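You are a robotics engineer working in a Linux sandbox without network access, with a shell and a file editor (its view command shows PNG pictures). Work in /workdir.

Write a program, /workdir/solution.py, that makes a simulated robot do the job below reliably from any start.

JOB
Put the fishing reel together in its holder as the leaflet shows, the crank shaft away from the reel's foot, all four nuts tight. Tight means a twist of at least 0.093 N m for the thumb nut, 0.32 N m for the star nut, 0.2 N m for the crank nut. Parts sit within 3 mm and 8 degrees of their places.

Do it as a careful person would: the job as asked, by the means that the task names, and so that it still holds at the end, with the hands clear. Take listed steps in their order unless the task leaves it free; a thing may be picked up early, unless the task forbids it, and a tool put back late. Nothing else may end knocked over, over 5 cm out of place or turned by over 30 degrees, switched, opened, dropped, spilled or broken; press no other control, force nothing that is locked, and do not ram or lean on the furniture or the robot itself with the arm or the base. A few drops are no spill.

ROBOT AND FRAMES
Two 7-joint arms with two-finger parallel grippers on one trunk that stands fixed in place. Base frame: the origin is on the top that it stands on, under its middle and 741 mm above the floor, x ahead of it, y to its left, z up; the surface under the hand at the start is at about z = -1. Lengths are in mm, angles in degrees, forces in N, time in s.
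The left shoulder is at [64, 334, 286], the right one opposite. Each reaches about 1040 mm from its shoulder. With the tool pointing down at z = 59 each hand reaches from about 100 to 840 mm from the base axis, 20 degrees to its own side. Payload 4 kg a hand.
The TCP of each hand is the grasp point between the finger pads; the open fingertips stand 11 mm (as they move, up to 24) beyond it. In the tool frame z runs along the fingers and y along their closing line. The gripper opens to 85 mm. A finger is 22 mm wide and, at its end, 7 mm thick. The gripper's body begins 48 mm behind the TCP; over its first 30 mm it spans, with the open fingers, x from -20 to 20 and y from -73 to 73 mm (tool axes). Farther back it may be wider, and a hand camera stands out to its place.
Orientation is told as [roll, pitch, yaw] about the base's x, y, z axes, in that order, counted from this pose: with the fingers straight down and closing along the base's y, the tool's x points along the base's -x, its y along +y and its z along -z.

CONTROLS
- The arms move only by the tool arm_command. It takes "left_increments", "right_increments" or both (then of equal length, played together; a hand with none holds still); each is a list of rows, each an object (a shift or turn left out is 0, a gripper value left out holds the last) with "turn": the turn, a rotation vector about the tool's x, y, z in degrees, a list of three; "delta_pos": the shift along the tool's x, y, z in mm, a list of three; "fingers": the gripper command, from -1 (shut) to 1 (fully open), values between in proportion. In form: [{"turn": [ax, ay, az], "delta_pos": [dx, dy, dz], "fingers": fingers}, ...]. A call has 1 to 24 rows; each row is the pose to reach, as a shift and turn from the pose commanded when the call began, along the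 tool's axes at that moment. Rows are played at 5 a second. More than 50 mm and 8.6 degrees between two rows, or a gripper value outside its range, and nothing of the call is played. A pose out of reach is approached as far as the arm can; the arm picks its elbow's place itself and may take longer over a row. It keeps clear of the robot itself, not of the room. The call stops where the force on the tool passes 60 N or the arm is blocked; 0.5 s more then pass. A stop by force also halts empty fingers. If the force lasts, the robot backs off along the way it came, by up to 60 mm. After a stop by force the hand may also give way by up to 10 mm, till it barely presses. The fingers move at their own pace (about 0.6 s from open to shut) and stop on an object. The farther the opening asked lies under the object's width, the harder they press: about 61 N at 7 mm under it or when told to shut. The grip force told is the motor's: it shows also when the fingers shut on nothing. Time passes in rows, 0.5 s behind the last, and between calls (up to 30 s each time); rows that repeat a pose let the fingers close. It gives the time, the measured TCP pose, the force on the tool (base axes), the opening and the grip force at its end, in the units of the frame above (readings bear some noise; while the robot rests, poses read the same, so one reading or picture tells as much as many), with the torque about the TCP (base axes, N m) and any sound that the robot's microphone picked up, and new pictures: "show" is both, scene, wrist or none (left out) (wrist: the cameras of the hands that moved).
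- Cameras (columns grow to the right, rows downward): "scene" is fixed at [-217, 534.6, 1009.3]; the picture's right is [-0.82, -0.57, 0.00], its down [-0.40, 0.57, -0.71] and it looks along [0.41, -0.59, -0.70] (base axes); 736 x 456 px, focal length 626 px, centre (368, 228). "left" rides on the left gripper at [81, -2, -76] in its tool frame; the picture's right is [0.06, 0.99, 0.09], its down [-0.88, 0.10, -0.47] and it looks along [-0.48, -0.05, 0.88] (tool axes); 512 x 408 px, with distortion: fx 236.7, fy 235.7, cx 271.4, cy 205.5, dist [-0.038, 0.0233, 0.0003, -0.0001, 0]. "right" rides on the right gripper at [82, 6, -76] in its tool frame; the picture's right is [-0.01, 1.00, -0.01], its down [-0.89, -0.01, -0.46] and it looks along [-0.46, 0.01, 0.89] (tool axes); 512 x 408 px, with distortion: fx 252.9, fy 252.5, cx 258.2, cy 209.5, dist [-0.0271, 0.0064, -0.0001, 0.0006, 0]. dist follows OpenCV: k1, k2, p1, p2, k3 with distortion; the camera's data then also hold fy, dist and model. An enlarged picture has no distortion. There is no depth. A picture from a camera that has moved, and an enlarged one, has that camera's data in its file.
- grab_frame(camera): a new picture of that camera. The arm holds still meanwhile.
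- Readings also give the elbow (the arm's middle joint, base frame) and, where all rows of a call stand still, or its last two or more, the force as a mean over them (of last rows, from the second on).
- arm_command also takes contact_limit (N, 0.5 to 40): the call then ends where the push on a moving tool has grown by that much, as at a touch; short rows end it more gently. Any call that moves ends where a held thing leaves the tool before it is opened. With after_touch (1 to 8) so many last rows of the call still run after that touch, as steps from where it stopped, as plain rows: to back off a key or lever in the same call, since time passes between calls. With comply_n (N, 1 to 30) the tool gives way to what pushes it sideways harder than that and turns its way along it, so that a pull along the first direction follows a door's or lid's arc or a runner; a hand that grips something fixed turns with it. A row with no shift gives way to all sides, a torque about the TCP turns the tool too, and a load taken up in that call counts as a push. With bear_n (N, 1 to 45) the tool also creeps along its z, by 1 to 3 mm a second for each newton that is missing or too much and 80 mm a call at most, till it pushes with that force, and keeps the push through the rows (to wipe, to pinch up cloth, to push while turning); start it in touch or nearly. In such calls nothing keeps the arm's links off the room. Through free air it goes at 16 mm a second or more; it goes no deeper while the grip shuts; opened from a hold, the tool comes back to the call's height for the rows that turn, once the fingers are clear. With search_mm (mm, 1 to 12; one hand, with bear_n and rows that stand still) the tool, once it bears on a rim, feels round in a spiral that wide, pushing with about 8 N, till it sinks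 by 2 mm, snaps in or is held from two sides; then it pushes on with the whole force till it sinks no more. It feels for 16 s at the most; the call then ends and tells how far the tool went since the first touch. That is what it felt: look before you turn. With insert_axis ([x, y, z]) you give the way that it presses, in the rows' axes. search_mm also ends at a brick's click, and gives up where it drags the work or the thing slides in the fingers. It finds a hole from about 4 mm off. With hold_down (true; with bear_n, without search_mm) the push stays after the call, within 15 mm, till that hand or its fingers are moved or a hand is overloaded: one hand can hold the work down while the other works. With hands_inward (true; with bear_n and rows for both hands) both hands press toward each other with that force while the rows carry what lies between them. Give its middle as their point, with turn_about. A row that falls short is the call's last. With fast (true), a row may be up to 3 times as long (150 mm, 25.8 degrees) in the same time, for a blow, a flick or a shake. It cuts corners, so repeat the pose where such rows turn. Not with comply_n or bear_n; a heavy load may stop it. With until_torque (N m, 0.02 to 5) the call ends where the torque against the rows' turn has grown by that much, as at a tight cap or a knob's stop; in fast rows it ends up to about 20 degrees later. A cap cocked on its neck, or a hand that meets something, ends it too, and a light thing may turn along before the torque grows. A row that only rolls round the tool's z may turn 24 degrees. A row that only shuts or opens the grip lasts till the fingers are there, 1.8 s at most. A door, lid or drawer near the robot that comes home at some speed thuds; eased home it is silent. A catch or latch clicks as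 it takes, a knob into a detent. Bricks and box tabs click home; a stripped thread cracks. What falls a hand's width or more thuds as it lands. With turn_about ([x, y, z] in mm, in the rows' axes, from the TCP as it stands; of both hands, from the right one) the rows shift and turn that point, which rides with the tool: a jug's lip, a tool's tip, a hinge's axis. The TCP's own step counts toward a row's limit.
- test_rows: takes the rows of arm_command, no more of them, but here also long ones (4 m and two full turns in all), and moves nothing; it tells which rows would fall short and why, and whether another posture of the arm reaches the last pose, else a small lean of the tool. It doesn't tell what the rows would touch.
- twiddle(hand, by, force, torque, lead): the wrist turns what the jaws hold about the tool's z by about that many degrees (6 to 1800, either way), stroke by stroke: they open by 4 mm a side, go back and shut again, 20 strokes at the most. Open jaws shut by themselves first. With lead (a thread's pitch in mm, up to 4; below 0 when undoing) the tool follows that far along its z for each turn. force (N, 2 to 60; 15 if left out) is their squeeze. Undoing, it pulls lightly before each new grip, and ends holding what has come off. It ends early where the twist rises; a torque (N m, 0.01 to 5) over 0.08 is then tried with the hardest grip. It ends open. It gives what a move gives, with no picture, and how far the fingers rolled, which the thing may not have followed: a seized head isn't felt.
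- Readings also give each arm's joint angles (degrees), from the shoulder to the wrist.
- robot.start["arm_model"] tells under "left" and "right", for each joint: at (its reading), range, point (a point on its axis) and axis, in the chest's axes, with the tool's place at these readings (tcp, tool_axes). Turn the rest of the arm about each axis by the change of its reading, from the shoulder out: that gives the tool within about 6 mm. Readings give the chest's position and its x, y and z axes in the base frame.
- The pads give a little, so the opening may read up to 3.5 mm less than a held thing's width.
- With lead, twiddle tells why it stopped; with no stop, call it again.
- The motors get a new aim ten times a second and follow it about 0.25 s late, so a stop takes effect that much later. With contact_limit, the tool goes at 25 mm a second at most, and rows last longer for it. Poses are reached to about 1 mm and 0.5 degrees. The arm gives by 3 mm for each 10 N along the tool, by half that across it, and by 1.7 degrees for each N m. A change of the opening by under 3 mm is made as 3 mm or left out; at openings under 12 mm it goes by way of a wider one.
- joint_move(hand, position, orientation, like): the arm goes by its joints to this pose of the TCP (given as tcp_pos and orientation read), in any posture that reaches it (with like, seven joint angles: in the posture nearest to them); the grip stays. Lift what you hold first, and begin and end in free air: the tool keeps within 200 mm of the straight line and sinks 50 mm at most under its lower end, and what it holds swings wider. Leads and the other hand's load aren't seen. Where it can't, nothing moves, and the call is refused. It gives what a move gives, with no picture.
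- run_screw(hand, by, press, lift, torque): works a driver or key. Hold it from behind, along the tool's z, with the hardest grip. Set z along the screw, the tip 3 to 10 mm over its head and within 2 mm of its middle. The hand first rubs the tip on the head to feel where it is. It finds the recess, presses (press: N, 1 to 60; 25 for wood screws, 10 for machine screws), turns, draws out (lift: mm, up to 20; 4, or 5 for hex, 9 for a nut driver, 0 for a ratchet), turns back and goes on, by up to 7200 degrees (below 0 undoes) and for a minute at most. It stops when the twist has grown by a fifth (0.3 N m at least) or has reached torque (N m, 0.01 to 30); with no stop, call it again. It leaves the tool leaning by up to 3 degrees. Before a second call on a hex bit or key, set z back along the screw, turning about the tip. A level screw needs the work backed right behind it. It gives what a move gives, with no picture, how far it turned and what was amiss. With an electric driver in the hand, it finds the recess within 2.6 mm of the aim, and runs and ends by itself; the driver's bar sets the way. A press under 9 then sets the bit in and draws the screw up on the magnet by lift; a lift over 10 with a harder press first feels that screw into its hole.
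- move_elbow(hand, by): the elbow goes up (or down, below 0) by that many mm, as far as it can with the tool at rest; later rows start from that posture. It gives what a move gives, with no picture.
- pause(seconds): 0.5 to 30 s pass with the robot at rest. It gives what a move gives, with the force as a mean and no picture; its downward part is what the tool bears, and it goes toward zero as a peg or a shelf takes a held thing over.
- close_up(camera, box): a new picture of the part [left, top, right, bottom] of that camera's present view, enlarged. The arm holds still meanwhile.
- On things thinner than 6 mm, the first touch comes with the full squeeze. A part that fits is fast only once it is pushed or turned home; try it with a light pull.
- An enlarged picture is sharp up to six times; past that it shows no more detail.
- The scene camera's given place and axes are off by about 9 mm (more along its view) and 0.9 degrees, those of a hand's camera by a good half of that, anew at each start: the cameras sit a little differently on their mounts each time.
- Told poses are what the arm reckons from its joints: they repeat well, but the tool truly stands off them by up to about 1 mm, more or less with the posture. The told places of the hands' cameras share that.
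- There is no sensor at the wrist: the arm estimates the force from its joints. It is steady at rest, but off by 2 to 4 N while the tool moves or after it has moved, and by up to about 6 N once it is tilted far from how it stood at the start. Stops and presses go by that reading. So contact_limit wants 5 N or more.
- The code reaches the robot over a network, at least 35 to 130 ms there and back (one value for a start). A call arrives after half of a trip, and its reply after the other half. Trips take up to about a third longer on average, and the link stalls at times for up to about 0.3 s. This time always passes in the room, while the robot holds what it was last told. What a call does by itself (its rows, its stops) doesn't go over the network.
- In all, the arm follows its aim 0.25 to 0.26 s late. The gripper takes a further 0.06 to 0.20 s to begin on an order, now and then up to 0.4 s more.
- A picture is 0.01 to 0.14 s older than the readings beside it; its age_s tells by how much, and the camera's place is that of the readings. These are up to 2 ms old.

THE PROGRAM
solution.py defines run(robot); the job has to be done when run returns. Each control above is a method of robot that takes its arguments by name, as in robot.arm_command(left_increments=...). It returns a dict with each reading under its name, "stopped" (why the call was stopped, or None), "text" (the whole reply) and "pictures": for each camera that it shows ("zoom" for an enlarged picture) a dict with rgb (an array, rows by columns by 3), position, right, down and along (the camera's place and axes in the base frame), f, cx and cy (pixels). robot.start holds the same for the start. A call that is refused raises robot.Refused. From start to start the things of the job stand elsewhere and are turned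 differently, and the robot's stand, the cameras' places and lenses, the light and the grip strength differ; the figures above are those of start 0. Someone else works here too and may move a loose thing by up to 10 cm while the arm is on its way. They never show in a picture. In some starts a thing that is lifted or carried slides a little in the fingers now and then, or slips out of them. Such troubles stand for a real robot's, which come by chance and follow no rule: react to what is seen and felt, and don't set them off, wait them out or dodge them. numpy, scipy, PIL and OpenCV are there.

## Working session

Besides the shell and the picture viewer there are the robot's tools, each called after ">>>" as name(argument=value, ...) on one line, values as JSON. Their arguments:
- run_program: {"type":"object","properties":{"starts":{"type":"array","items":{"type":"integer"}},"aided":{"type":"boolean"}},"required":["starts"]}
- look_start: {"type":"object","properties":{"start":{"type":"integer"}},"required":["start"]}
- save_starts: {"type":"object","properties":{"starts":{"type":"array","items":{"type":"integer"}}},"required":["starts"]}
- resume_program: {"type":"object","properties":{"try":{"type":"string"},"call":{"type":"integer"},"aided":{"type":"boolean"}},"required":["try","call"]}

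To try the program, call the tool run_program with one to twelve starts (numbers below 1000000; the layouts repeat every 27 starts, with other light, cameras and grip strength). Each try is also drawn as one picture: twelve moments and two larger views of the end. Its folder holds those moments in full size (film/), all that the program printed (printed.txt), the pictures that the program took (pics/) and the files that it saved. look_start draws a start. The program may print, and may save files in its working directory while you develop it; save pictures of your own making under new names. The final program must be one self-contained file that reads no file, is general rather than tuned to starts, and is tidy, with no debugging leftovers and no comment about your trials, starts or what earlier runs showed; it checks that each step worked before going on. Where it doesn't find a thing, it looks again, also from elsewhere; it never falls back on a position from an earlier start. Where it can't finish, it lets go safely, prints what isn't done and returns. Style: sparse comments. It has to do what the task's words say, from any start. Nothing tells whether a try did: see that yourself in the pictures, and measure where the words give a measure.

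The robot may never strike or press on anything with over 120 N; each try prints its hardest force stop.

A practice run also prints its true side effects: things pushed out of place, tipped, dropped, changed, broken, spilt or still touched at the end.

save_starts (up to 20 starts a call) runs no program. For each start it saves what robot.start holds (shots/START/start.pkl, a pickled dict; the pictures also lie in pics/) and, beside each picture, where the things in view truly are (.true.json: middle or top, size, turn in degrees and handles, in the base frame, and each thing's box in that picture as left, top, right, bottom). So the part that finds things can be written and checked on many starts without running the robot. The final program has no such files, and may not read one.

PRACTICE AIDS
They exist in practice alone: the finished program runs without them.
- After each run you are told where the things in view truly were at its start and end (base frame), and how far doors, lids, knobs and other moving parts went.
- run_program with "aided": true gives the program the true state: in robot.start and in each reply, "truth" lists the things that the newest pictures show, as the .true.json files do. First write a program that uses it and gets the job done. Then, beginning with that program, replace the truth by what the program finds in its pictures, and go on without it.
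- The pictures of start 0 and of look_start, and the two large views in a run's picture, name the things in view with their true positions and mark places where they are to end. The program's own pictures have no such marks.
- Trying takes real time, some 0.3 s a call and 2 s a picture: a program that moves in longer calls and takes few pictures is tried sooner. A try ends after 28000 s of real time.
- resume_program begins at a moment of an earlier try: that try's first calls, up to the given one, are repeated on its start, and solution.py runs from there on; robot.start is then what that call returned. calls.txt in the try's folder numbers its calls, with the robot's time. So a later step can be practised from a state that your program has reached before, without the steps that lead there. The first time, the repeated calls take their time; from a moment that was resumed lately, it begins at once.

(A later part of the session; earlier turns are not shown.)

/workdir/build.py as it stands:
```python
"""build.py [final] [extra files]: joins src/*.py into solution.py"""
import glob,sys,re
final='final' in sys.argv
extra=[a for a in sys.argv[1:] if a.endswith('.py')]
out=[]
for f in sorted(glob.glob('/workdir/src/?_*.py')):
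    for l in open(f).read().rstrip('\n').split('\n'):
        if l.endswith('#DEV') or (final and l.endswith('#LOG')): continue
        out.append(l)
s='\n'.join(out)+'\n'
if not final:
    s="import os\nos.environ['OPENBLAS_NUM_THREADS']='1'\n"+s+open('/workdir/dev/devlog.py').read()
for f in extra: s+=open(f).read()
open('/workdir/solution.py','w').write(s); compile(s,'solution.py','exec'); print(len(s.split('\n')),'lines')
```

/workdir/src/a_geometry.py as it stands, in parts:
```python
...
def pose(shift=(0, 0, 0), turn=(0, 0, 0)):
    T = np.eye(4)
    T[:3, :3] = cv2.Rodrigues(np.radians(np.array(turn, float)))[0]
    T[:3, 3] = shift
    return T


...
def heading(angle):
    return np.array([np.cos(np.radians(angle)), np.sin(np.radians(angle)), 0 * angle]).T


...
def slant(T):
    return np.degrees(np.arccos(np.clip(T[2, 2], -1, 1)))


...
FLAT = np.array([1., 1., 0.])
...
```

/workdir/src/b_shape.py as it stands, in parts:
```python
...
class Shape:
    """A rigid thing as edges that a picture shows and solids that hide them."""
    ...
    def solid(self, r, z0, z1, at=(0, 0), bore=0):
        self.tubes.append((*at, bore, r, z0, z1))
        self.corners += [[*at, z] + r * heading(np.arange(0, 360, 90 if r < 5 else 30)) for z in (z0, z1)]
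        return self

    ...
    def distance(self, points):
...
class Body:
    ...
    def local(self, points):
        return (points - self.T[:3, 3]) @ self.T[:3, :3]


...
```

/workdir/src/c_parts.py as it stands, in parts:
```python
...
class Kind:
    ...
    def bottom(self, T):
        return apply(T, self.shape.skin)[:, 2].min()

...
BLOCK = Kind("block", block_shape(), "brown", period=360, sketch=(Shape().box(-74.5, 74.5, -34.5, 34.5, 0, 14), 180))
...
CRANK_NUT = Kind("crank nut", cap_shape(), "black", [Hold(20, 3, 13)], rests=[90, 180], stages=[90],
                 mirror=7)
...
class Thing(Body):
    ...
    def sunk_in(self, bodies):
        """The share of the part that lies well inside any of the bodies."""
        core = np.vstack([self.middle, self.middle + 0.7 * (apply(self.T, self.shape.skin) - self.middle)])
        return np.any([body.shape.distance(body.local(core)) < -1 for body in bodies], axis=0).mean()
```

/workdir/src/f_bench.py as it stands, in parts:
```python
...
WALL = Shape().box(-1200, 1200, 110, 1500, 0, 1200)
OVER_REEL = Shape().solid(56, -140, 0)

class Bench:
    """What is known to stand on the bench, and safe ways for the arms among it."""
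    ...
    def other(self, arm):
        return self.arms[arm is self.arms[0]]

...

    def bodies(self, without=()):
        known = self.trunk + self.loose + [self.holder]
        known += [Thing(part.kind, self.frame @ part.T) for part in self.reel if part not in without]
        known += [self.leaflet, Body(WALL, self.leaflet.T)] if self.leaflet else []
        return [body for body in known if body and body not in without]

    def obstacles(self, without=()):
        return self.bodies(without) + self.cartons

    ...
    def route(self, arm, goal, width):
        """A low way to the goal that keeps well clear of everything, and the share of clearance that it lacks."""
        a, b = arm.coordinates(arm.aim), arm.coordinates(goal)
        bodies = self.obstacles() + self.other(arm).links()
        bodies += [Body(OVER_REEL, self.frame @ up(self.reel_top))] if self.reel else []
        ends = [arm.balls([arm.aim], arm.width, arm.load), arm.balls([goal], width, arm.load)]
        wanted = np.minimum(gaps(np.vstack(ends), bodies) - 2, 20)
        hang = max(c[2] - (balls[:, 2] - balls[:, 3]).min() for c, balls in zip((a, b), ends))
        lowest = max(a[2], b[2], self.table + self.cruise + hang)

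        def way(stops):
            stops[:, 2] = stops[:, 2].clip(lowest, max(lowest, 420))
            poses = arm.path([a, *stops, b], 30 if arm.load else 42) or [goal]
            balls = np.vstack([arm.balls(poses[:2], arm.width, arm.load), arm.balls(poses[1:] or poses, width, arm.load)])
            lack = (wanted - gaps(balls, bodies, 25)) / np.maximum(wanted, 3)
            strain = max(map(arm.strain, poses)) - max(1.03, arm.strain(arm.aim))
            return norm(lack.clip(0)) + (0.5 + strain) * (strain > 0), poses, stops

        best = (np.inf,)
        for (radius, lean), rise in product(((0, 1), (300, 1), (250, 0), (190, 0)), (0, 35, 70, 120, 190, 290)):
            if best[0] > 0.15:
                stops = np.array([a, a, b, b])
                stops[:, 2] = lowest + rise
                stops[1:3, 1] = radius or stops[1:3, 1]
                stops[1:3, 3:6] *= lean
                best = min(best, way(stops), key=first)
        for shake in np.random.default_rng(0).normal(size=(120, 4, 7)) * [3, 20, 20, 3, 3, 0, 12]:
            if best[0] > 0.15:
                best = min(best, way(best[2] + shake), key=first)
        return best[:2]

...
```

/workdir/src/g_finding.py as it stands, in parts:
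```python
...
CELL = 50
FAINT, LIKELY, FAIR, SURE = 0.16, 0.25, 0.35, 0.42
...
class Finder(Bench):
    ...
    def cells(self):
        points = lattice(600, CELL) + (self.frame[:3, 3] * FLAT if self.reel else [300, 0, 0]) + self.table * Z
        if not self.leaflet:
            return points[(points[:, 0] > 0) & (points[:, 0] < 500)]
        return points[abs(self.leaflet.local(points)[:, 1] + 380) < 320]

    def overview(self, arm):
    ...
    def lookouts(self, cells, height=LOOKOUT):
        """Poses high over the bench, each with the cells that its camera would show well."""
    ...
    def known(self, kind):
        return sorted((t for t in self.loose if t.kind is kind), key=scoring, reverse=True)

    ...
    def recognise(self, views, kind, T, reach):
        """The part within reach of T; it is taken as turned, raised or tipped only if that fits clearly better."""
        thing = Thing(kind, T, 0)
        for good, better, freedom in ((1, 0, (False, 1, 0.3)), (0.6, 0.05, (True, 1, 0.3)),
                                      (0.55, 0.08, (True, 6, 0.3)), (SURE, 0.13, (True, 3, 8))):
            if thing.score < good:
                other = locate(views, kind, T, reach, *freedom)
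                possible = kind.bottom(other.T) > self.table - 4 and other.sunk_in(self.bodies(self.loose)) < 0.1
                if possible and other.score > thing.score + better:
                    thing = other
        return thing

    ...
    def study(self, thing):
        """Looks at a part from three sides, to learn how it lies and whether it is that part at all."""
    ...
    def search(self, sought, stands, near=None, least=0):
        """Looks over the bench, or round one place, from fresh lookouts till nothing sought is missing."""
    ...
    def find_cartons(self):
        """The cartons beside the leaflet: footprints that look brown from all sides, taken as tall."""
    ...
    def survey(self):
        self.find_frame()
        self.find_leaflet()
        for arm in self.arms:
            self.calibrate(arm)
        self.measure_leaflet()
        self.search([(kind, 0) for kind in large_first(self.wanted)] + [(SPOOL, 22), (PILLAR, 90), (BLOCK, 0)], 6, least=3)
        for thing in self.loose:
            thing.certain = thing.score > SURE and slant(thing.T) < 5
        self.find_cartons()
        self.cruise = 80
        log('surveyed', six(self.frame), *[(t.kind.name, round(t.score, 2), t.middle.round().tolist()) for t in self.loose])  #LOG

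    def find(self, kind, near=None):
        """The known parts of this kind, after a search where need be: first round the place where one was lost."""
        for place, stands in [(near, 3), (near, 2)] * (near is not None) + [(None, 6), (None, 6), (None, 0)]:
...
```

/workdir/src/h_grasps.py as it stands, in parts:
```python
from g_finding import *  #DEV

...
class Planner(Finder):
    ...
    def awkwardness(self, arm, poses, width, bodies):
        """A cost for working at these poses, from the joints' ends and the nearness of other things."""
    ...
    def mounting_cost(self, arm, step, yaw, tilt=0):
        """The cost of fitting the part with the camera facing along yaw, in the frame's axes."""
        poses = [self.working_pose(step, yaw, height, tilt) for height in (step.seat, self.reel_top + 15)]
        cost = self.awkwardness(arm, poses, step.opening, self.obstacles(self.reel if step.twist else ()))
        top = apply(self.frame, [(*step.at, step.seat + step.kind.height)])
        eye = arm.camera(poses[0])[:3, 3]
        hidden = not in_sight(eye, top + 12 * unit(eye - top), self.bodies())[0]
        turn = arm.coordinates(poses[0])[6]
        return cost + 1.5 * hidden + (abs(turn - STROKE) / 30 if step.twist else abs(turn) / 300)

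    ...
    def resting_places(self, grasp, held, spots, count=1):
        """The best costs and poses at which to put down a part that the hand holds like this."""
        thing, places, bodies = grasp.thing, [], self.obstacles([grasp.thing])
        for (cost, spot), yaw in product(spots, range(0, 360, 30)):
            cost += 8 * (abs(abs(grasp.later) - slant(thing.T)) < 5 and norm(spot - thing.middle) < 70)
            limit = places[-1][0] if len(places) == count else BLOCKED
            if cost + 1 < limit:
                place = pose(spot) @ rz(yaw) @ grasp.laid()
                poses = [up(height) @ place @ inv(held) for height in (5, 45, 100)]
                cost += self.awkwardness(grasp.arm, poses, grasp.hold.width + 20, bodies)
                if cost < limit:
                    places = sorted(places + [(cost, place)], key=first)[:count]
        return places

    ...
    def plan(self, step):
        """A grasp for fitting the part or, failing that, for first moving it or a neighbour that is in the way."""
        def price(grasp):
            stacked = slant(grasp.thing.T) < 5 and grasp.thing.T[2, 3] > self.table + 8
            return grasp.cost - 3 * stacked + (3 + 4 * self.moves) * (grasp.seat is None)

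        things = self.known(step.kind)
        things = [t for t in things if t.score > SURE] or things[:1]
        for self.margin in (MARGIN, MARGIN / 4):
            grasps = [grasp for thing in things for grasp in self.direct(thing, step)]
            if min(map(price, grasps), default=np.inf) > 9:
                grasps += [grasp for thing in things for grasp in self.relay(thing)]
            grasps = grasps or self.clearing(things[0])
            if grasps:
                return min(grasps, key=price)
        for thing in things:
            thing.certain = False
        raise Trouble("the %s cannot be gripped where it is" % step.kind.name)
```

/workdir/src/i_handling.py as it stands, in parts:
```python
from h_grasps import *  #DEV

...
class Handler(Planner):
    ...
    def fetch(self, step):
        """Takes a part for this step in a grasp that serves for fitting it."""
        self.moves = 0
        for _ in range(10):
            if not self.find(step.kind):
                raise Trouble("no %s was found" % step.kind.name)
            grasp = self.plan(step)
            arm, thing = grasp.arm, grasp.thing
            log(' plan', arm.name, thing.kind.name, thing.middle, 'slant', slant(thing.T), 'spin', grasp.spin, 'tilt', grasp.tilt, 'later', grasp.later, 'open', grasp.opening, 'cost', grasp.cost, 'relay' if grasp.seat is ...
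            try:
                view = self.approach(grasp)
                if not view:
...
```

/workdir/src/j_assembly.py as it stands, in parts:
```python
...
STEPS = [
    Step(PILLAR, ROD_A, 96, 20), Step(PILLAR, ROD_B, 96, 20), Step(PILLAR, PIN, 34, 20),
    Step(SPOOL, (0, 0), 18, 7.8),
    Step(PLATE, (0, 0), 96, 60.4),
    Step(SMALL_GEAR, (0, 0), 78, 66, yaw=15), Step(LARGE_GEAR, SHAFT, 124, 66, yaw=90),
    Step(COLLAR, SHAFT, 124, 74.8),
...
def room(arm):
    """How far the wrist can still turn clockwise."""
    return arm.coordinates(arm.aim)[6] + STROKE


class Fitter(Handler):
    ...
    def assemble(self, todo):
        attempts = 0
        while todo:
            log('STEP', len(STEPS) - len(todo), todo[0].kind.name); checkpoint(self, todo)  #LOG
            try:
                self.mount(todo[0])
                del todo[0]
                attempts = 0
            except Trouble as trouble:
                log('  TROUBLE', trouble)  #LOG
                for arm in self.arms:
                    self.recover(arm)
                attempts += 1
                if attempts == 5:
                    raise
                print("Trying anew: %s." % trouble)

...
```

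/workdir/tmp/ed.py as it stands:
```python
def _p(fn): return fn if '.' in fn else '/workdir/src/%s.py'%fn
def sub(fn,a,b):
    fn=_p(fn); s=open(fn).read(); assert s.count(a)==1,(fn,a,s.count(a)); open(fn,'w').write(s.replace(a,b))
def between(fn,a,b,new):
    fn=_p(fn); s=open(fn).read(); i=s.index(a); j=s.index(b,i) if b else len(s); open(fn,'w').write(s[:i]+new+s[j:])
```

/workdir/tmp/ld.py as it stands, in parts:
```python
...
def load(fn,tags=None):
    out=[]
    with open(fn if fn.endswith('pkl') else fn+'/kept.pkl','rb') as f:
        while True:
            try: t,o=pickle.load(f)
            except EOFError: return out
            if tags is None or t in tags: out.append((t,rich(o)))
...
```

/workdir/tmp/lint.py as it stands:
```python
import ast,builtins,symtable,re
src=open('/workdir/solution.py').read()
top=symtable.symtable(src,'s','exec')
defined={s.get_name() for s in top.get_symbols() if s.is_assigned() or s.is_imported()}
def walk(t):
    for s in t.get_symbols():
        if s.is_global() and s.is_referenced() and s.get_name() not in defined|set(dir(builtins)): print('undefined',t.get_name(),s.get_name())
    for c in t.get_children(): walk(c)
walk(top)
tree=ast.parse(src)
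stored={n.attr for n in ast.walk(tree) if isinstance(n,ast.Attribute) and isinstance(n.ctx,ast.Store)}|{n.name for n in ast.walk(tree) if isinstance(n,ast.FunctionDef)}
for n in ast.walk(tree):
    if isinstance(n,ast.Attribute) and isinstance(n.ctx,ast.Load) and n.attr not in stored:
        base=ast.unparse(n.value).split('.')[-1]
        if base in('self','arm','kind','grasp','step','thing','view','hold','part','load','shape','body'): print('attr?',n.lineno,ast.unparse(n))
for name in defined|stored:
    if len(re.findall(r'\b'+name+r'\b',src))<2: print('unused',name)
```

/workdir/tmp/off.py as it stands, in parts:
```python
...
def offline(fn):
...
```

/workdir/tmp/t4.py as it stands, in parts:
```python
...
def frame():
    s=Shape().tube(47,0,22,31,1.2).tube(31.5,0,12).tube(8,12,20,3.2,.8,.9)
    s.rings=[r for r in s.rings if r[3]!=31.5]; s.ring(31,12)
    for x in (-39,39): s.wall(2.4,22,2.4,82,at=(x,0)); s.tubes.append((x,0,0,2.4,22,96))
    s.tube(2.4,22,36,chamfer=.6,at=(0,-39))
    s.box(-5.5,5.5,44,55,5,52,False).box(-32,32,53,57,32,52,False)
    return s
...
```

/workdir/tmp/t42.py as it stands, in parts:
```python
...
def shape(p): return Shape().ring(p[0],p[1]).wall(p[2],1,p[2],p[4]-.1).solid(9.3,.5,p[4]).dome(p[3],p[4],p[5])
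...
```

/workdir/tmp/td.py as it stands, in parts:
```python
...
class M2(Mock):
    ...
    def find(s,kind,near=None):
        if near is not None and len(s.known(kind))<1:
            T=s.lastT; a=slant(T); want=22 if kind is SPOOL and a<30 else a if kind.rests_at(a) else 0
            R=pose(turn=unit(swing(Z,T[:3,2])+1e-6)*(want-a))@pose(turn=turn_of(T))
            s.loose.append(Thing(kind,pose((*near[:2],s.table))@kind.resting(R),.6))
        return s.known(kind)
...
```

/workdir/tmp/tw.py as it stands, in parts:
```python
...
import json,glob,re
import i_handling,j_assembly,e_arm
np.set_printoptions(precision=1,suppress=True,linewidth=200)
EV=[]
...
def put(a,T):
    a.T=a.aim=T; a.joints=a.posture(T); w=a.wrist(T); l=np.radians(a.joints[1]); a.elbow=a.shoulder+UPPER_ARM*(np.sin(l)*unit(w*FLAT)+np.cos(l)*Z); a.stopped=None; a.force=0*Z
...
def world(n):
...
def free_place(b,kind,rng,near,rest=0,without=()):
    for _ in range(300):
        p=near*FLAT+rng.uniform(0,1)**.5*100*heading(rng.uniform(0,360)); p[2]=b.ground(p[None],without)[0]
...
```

```bash
cd /workdir/tmp; python3 - <<'E'
from ed import *
sub('f_bench',"OVER_REEL = Shape().solid(56, -140, 0)","OVER_REEL = Shape().solid(64, -140, 0)")
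sub('f_bench',"""        lowest = max(a[2], b[2], self.table + self.cruise + hang)

        def way(stops):
            stops[:, 2] = stops[:, 2].clip(lowest, max(lowest, 420))
""","""        low = self.table + self.cruise + hang
        level = max(a[2], b[2], low)

        def way(stops, floor=level):
            stops[:, 2] = stops[:, 2].clip(floor, max(level, 420))
""")
sub('f_bench',"""        best = (np.inf,)
        for (radius""","""        best = (np.inf,)
        for share in (0.8, 0.6, 0.4, 0.2, 0):
            if best[0] > 0.15 and arm.load and a[2] < low < b[2] - 30:
                beside = np.r_[a[:2] + share * (b - a)[:2], b[2:]]
                stops = np.array([a, beside, beside, b])
                stops[:2, 2] = low
                best = min(best, way(stops, low), key=first)
        for (radius""")
sub('f_bench',"stops[:, 2] = lowest + rise","stops[:, 2] = level + rise")
sub('f_bench','''"""A low way to the goal that keeps well clear of everything, and the share of clearance that it lacks."""''',
 '''"""A way to the goal that keeps well clear of everything, and the share of clearance that it lacks.
        A part is carried low over the bench for as much of the way as there is room."""''')
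sub('g_finding',"""        return points[abs(self.leaflet.local(points)[:, 1] + 380) < 320]
""","""        depth = self.leaflet.local(points)[:, 1]
        points = points[(depth > -700) & (depth < (140 if self.cartons else -60))]
        for carton in self.cartons:
            points = points[carton.shape.distance(carton.local(points + 50 * Z)) > -CELL / 2]
        return points
""")
sub('g_finding',"""                possible = kind.bottom(other.T) > self.table - 4 and other.sunk_in(self.bodies(self.loose)) < 0.1
""","""                raised = kind.bottom(other.T) - self.table
                possible = -4 < raised < (6 if kind is BLOCK else 140) and other.sunk_in(self.bodies(self.loose)) < 0.1
""")
sub('g_finding',"""        self.find_cartons()
        self.cruise = 80
""","""        self.find_cartons()
        self.cruise = 80
        for thing in list(filter(self.on_reel, self.loose)):
            if thing in self.loose:
                self.study(thing)
""")
sub('f_bench',"""    def bodies(self, without=()):""","""    def on_reel(self, thing):
        return norm((thing.middle - self.frame[:3, 3]) * FLAT) < 62

    def bodies(self, without=()):""")
sub('h_grasps',"""        cost = self.awkwardness(arm, poses, step.opening, self.obstacles(self.reel if step.twist else ()))
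""","""        doubtful = [thing for thing in self.loose if thing.score < FAIR and self.on_reel(thing)]
        cost = self.awkwardness(arm, poses, step.opening, self.obstacles(doubtful + self.reel * bool(step.twist)))
""")
sub('h_grasps',"""        things = [t for t in things if t.score > SURE] or things[:1]
""","""        things = [t for t in things if t.score > SURE] or things[:1]
        things = list(filter(self.on_reel, things)) or things
""")
sub('h_grasps',"""            cost += 8 * (abs(abs(grasp.later) - slant(thing.T)) < 5 and norm(spot - thing.middle) < 70)
""","""            way = norm(spot - thing.middle)
            cost += way / 150 + 8 * (abs(abs(grasp.later) - slant(thing.T)) < 5 and way < 70)
""")
sub('j_assembly',"if attempts == 5:","if attempts == 8:")
sub('i_handling',"        self.moves = 0\n","        self.moves, self.cruise = 0, 10 + max(kind.height for kind in self.wanted)\n")
E
sed -n '70,200p' tw.py; cat td.py
```

```text
    return b
def free_place(b,kind,rng,near,rest=0,without=()):
    for _ in range(300):
        p=near*FLAT+rng.uniform(0,1)**.5*100*heading(rng.uniform(0,360)); p[2]=b.ground(p[None],without)[0]
        t=Thing(kind,pose(p)@rz(rng.uniform(0,360))@kind.resting(rx(rest)),.6)
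        pts=np.vstack([apply(t.T,t.shape.skin),t.middle])+.3*Z
        if gaps(np.c_[pts,np.zeros(len(pts))],b.obstacles(without)).min()>0 and not any(overlap(t,o) for o in b.loose if o not in without): return t
if __name__=='__main__':
    for n in map(int,sys.argv[1:]):
        rng=np.random.default_rng(n); t0=time.time(); EV.clear()
        b=world(n); lack=[]
        if not b: continue
        for k in set(b.wanted):
            while k is not BLOCK and len(b.known(k))<b.wanted.count(k):
                t=free_place(b,k,rng,b.frame[:3,3]+200*heading(rng.uniform(0,360)))
                if t: b.loose.append(t); lack.append(k.name)
        try: b.assemble(b.todo); b.stand_back(); res='ok'
        except Trouble as e: res='FAIL '+str(e)
        print(n,res,round(time.time()-t0),'s; made up',lack,'relays',[re.sub(r' *plan (.)\w+ ([a-z ]+) \[.*tilt (\S+) later (\S+).*cost (\S+) relay',r'\1 \2 t\3 l\4 c\5',e) for e in EV if 'relay' in e],[e.strip()[:60] for e in EV if re.search('TROUBLE|SCREW|tight',e)][:4],flush=True)
"""mock of fetching dropped parts: td.py seed n [kind]"""
from tw import *
class M2(Mock):
    def set_down(s,arm):
        s.g=arm.grasp; Mock.set_down(s,arm)
    def release(s,arm,o):
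        if arm.load: s.lastT=arm.T@arm.load.T
        Mock.release(s,arm,o)
    def find(s,kind,near=None):
        if near is not None and len(s.known(kind))<1:
            T=s.lastT; a=slant(T); want=22 if kind is SPOOL and a<30 else a if kind.rests_at(a) else 0
            R=pose(turn=unit(swing(Z,T[:3,2])+1e-6)*(want-a))@pose(turn=turn_of(T))
            s.loose.append(Thing(kind,pose((*near[:2],s.table))@kind.resting(R),.6))
        return s.known(kind)
def case(n,i,rest,seed):
    rng=np.random.default_rng(seed); b=world(n); b.__class__=M2
    for st in STEPS[:i]:
        k=b.known(st.kind)
        if k: b.loose.remove(k[0])
        b.wanted.remove(st.kind); b.reel.append(Thing(st.kind,pose((*st.at,st.home))))
    st=STEPS[i]; k=b.known(st.kind); src=k[0].middle if k else b.frame[:3,3]+250*heading(rng.uniform(0,360))
    for t in k: b.loose.remove(t)
    for _ in range(50):
        t=free_place(b,st.kind,rng,src+(b.frame[:3,3]-src)*rng.uniform(0,1)**2*.7,rest)
        if t and t.kind.bottom(t.T)<b.table+18 and np.ptp(b.ground(apply(t.T,t.shape.skin)))<1: break
    b.loose.append(t); return b,st,t
if __name__=='__main__':
    seed=int(sys.argv[1]); rng=np.random.default_rng(seed)
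    for i,st in enumerate(STEPS):
        if i in (0,1,9) or len(sys.argv)>3 and not re.search(sys.argv[3],st.kind.name): continue
        for rest in (0,*st.kind.rests):
            res=[]; t0=time.time()
            for j in range(int(sys.argv[2])):
                n=int(rng.integers(27)); sd=int(rng.integers(1000)); EV.clear()
                if not world(n): continue
                b,st,t=case(n,i,rest,sd); p=t.middle
                try: b.fetch(st); res.append(str(sum('relay' in e for e in EV)))
                except Trouble as e: res.append('[F%d %d,%d,%d,%d %s]'%(sum('relay' in e for e in EV),n,i,rest,sd,str(e).split()[-1]))
            print(st.kind.name,rest,' '.join(res),round(time.time()-t0),'s',flush=True)
```

View /workdir/tmp/o.png

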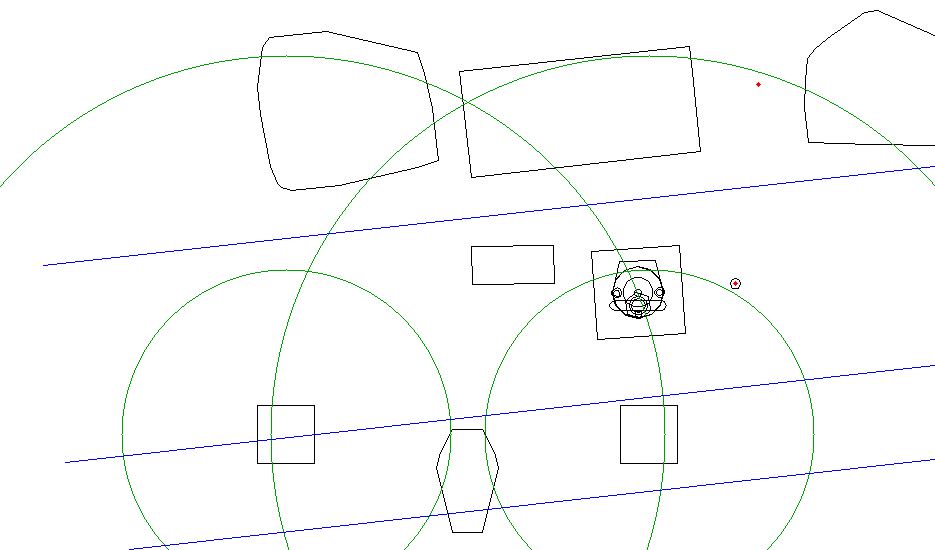

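```bash
cd /workdir/tmp; cat > t65.py <<'E'
from td import *
b=offline('../runs/030_start70/state_1176.pkl'); b.__class__=M2
for a in b.arms: a.bench=b; put(a,a.T)
p=np.array([696,-529,b.table]); cells=b.cells(); i=norm(cells-p,axis=1).argmin(); print(cells[i],len(cells),sum(s[i] for _,_,s in b.lookouts(cells)))
seen=[]
b.scan=lambda arm,c,s: seen.append((len(c),bool((norm(c-cells[i],axis=1)<1).any())))
t=b.known(CRANK_NUT)[0]; b.loose.remove(t); Fitter.find(b,CRANK_NUT,np.array([438,-470,150.])); print(seen)
t.T=pose(p); b.loose.append(t); EV.clear(); b.fetch(STEPS[13]); print([e for e in EV if 'plan' in e or 'tight' in e])
E
python3 t65.py; cat > t66.py <<'E'
from tw import *
R=Bench.route; out=[]
def route(s,arm,goal,w):
    t0=time.time(); lack,P=R(s,arm,goal,w)
    if arm.load:
        h=np.array([arm.load.kind.bottom(T@arm.load.T)-s.table for T in P]); out.append('%s %d/%d%s'%(arm.load.kind.name[:7],(h<s.cruise+25).sum(),len(h),'!%.1f'%lack if lack>.15 else ''))
    return lack,P
Bench.route=route
for n in map(int,sys.argv[1:]):
    b=world(n); out.clear(); EV.clear(); rng=np.random.default_rng(n)
    b.loose=[t for t in b.loose if not b.on_reel(t)]
    for k in set(b.wanted):
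        while k is not BLOCK and len(b.known(k))<b.wanted.count(k):
            t=free_place(b,k,rng,b.frame[:3,3]+200*heading(rng.uniform(0,360)))
            if t: b.loose.append(t)
    try: b.assemble(b.todo); r='ok'
    except Trouble as e: r='FAIL %s'%e
    print(n,r,', '.join(out),[e.strip()[:40] for e in EV if re.search('TROUBLE|SCREW|tight',e)][:4],flush=True)
E
python3 t66.py 22 16 7 4 > o1.txt & python3 t66.py 26 15 1 21 24 > o2.txt; wait; cat o1.txt o2.txt
```

```text
[ 717.9 -510.1   -9.4] 387 15
[(40, False), (40, False), (40, False), (40, False), (40, False), (122, False), (115, False), (119, True), (100, False), (107, False), (99, True), (130, False), (119, False), (92, False), (106, False), (87, True), (111, False)]
[' plan right crank nut [ 696.  -529.    -0.3] slant 0.0 spin 255 tilt 0 later 0 open 34 cost 2.5 ']
22 ok pillar 5/10, pillar 5/11, pillar 17/23, spool 2/23, bridge  3/10, small g 5/15, large g 6/17, drag co 3/16, drag co 1/14, gear co 1/22, thumb n 15/25, thumb n 1/22, star nu 1/27, crank 11/20, crank n 15/28 []
16 ok pillar 11/16, pillar 7/13, pillar 7/21, pillar 5/9, spool 12/19, bridge  10/17, small g 3/28, small g 1/11, large g 8/18, drag co 8/18, gear co 1/13, thumb n 2/9, thumb n 3/19, thumb n 20/30, star nu 3/23, star nu 20/31, crank 21/31, crank n 14/14, crank n 15/28 []
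7 ok pillar 7/12, pillar 14/14, pillar 5/12, pillar 47/47, pillar 7/12, spool 2/26, bridge  17/24, small g 3/23, small g 8/18, large g 9/20, drag co 3/25, drag co 10/21, gear co 3/31, gear co 1/16, thumb n 4/61, thumb n 7/16, thumb n 3/22, thumb n 15/26, star nu 25/35, crank 3/33, crank 11/22, crank n 3/29, crank n 1/46 ['SCREW gap 2.6 [ 2.6 60.  60.  60. ] [-90', 'SCREW gap -6.5 [-6.5 60.  60.  60. ] [-9', 'SCREW gap -2.1 [-2.1 60.  60.  60. ] [-9']
4 ok pillar 3/20, pillar 9/12, pillar 12/12, pillar 8/12, spool 7/13, bridge  25/34, small g 11/23, large g 1/17, drag co 6/17, gear co 14/14, gear co 1/15, thumb n 14/23, thumb n 6/39, thumb n 1/39, star nu 3/11, star nu 17/28, crank 14/27, crank n 14/14, crank n 1/19 ['tight route left 0.3 [-76.4 645.5  56.6 ']
26 ok pillar 9/14, pillar 12/18, pillar 13/20, spool 13/19, bridge  11/18, small g 4/15, large g 1/17, drag co 1/19, gear co 3/27, gear co 1/21, thumb n 1/26, thumb n 11/21, star nu 17/27, crank 3/12, crank n 16/29 []
15 ok pillar 7/11, pillar 8/13, pillar 3/37, spool 25/31, bridge  11/18, small g 9/9, small g 3/14, large g 9/9, large g 9/19, drag co 1/22, gear co 1/22, thumb n 15/24, thumb n 3/20, thumb n 16/26, star nu 1/12, crank 18/30, crank n 16/28 ['SCREW gap 34.8 [34.8 60.  60.  60. ] [-9']
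1 FAIL the spool could not be picked up pillar 7/13, pillar 6/10, pillar 11/17, spool 13/13, spool 17/17, spool 17/17, spool 17/17, spool 17/17, spool 17/17, spool 17/17, spool 17/17, spool 17/17, spool 17/17, spool 17/17, spool 17/17, spool 17/17, spool 17/17, spool 17/17, spool 17/17, spool 17/17, spool 17/17, spool 17/17, spool 17/17, spool 17/17, spool 17/17, spool 17/17, spool 17/17, spool 17/17, spool 17/17, spool 17/17, spool 17/17, spool 17/17, spool 17/17, spool 17/17, spool 17/17, spool 17/17, spool 17/17, spool 17/17, spool 17/17, spool 17/17, spool 17/17, spool 17/17, spool 17/17, spool 17/17, spool 17/17, spool 17/17, spool 17/17, spool 17/17, spool 17/17, spool 17/17, spool 17/17, spool 17/17, spool 17/17, spool 17/17, spool 17/17, spool 17/17, spool 17/17, spool 17/17, spool 17/17, spool 17/17, spool 17/17, spool 17/17, spool 17/17, spool 17/17, spool 17/17, spool 17/17, spool 17/17, spool 17/17, spool 17/17, spool 17/17, spool 17/17, spool 17/17, spool 17/17, spool 17/17, spool 17/17, spool 17/17, spool 17/17, spool 17/17, spool 17/17, spool 17/17, spool 17/17, spool 17/17, spool 17/17 ['TROUBLE the spool could not be picked up', 'TROUBLE the spool could not be picked up', 'TROUBLE the spool could not be picked up', 'TROUBLE the spool could not be picked up']
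21 ok pillar 10/15, pillar 5/9, pillar 2/15, spool 11/16, bridge  24/31, small g 21/32, large g 6/16, drag co 12/27, gear co 1/37, thumb n 14/24, thumb n 3/20, thumb n 1/21, star nu 1/21, crank 3/15, crank n 23/35 []
24 ok pillar 7/9, pillar 5/11, pillar 2/28, spool 9/9, spool 11/17, bridge  6/23, bridge  8/16, small g 5/15, large g 7/19, drag co 5/15, gear co 1/30, thumb n 15/25, thumb n 1/28, star nu 21/32, crank 6/17, crank n 1/25 []
```

```bash
cd /workdir/tmp; python3 - <<'E'
from ed import *
sub('f_bench',"""        for share in (0.8, 0.6, 0.4, 0.2, 0):
            if best[0] > 0.15 and arm.load and a[2] < low < b[2] - 30:
""","""        for share, rise in product((0.8, 0.6, 0.4, 0.2, 0), (0, 15, 45)):
            if best[0] > 0.15 and arm.load and a[2] < low + rise < b[2] - 30:
""")
sub('f_bench',"stops[:2, 2] = low\n","stops[:2, 2] = low + rise\n")
E
python3 t66.py 22 16 7 4 > o1.txt & python3 t66.py 26 15 21 24 > o2.txt; wait; cat o1.txt o2.txt | cut -c1-420
```

```text
22 ok pillar 5/10, pillar 5/11, pillar 17/23, spool 2/23, bridge  3/10, small g 5/15, large g 2/17, drag co 3/16, drag co 11/19, gear co 1/22, thumb n 2/23, thumb n 2/25, star nu 1/27, crank 11/20, crank n 1/26 []
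16 ok pillar 11/16, pillar 7/13, pillar 7/21, pillar 5/9, spool 12/19, bridge  10/17, small g 3/28, small g 2/16, large g 9/18, drag co 10/18, gear co 1/13, thumb n 2/9, thumb n 3/19, thumb n 20/30, star nu 3/23, star nu 20/31, crank 21/31, crank n 14/14, crank n 1/27 []
7 ok pillar 7/12, pillar 14/14, pillar 5/12, pillar 47/47, pillar 7/12, spool 2/26, bridge  17/24, small g 3/23, small g 2/18, large g 9/20, drag co 3/25, drag co 2/20, gear co 3/31, gear co 1/16, thumb n 4/61, thumb n 7/16, thumb n 3/22, thumb n 2/26, star nu 25/35, crank 3/33, crank 13/23, crank n 3/29, crank n 1/46 ['SCREW gap 2.6 [ 2.6 60.  60.  60. ] [-90', 'SCREW gap -6.5 [-6.5 60.  60.  60. ] [-9', 'SCREW gap 
4 ok pillar 3/20, pillar 9/13, pillar 12/12, pillar 8/12, spool 7/13, bridge  25/34, small g 2/23, large g 6/15, drag co 6/17, gear co 14/14, gear co 1/15, thumb n 14/23, thumb n 6/39, thumb n 14/23, star nu 3/11, star nu 17/28, crank 14/27, crank n 14/14, crank n 1/19 ['tight route left 0.3 [-76.4 645.5  56.6 ']
26 ok pillar 9/14, pillar 11/17, pillar 13/20, spool 13/19, bridge  11/18, small g 2/15, large g 1/17, drag co 2/24, gear co 3/27, gear co 1/21, thumb n 2/30, thumb n 14/21, star nu 18/27, crank 3/12, crank n 1/27 []
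15 ok pillar 7/11, pillar 8/13, pillar 3/37, spool 25/31, bridge  11/18, small g 9/9, small g 6/15, large g 9/9, large g 9/19, drag co 2/29, gear co 1/22, thumb n 15/24, thumb n 3/20, thumb n 18/26, star nu 2/18, crank 18/30, crank n 16/28 ['SCREW gap 34.8 [34.8 60.  60.  60. ] [-9']
21 ok pillar 10/15, pillar 5/9, pillar 2/15, spool 11/16, bridge  24/31, small g 22/31, large g 6/16, drag co 11/22, gear co 1/37, thumb n 14/22, thumb n 3/20, thumb n 1/21, star nu 2/26, crank 2/14, crank n 1/32 []
24 ok pillar 7/9, pillar 5/11, pillar 2/28, spool 9/9, spool 11/17, bridge  6/23, bridge  8/16, small g 5/15, large g 7/19, drag co 5/14, gear co 1/30, thumb n 15/25, thumb n 1/28, star nu 21/32, crank 6/17, crank n 1/25 []
```

```bash
cd /workdir/tmp; python3 - <<'E'
from ed import *
sub('f_bench',"""        for share, rise in product((0.8, 0.6, 0.4, 0.2, 0), (0, 15, 45)):
""","""        for share, rise in sorted(product((0.8, 0.6, 0.4, 0.2, 0), (0, 15, 45)), key=lambda p: p[1] - 60 * p[0]):
""")
sub('t66.py',"out.append('%s %d/%d%s'%(arm.load.kind.name[:7],(h<s.cruise+25).sum(),len(h),","out.append('%s d%d h%d/%d%s'%(arm.load.kind.name[:7],norm((P[0]-s.frame)[:2,3]),h.mean(),h.max(),")
E
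python3 t66.py 22 16 > o1.txt & python3 t66.py 26 24 > o2.txt; wait; cat o1.txt o2.txt | cut -c1-520
```

```text
22 ok pillar d147 h102/125, pillar d130 h104/126, pillar d340 h91/126, spool d390 h146/160, bridge  d126 h104/125, small g d248 h104/153, large g d241 h103/153, drag co d255 h68/75, drag co d170 h88/153, gear co d362 h167/188, thumb n d215 h79/153, thumb n d172 h80/153, star nu d137 h143/153, crank d153 h83/153, crank n d192 h87/166 []
16 ok pillar d299 h94/125, pillar d186 h100/125, pillar d149 h119/150, pillar d152 h99/126, spool d268 h96/125, bridge  d326 h91/125, small g d143 h99/110, small g d152 h115/153, large g d197 h94/153, drag co d177 h90/153, gear co d148 h152/188, thumb n d128 h109/153, thumb n d130 h124/160, thumb n d161 h72/153, star nu d280 h99/110, star nu d161 h75/153, crank d269 h71/153, crank n d175 h34/36, crank n d200 h87/166 []
26 ok pillar d316 h96/125, pillar d113 h94/125, pillar d113 h95/125, spool d380 h94/125, bridge  d146 h90/125, small g d237 h112/153, large g d136 h160/188, drag co d141 h100/153, gear co d261 h134/161, gear co d215 h166/188, thumb n d137 h101/153, thumb n d242 h80/153, star nu d175 h76/153, crank d171 h111/153, crank n d197 h85/166 []
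24 ok pillar d72 h90/125, pillar d134 h104/126, pillar d339 h175/196, spool d288 h67/80, spool d180 h95/125, bridge  d299 h119/143, bridge  d215 h96/125, small g d253 h104/153, large g d364 h103/153, drag co d137 h104/153, gear co d266 h172/188, thumb n d156 h79/153, thumb n d157 h171/188, star nu d285 h74/153, crank d296 h103/153, crank n d155 h181/201 []
```

```bash
cd /workdir && ls && python3 build.py && python3 tmp/lint.py | grep -v "undefined top"; wc -l src/*.py
```

```text
build.py
dev
old
pics
runs
shots
solution.py
src
start0
tmp
2249 lines
unused __getattr__
   103 src/a_geometry.py
   194 src/b_shape.py
   187 src/c_parts.py
   191 src/d_vision.py
   244 src/e_arm.py
   145 src/f_bench.py
   432 src/g_finding.py
   263 src/h_grasps.py
   177 src/i_handling.py
   247 src/j_assembly.py
  2183 total
```

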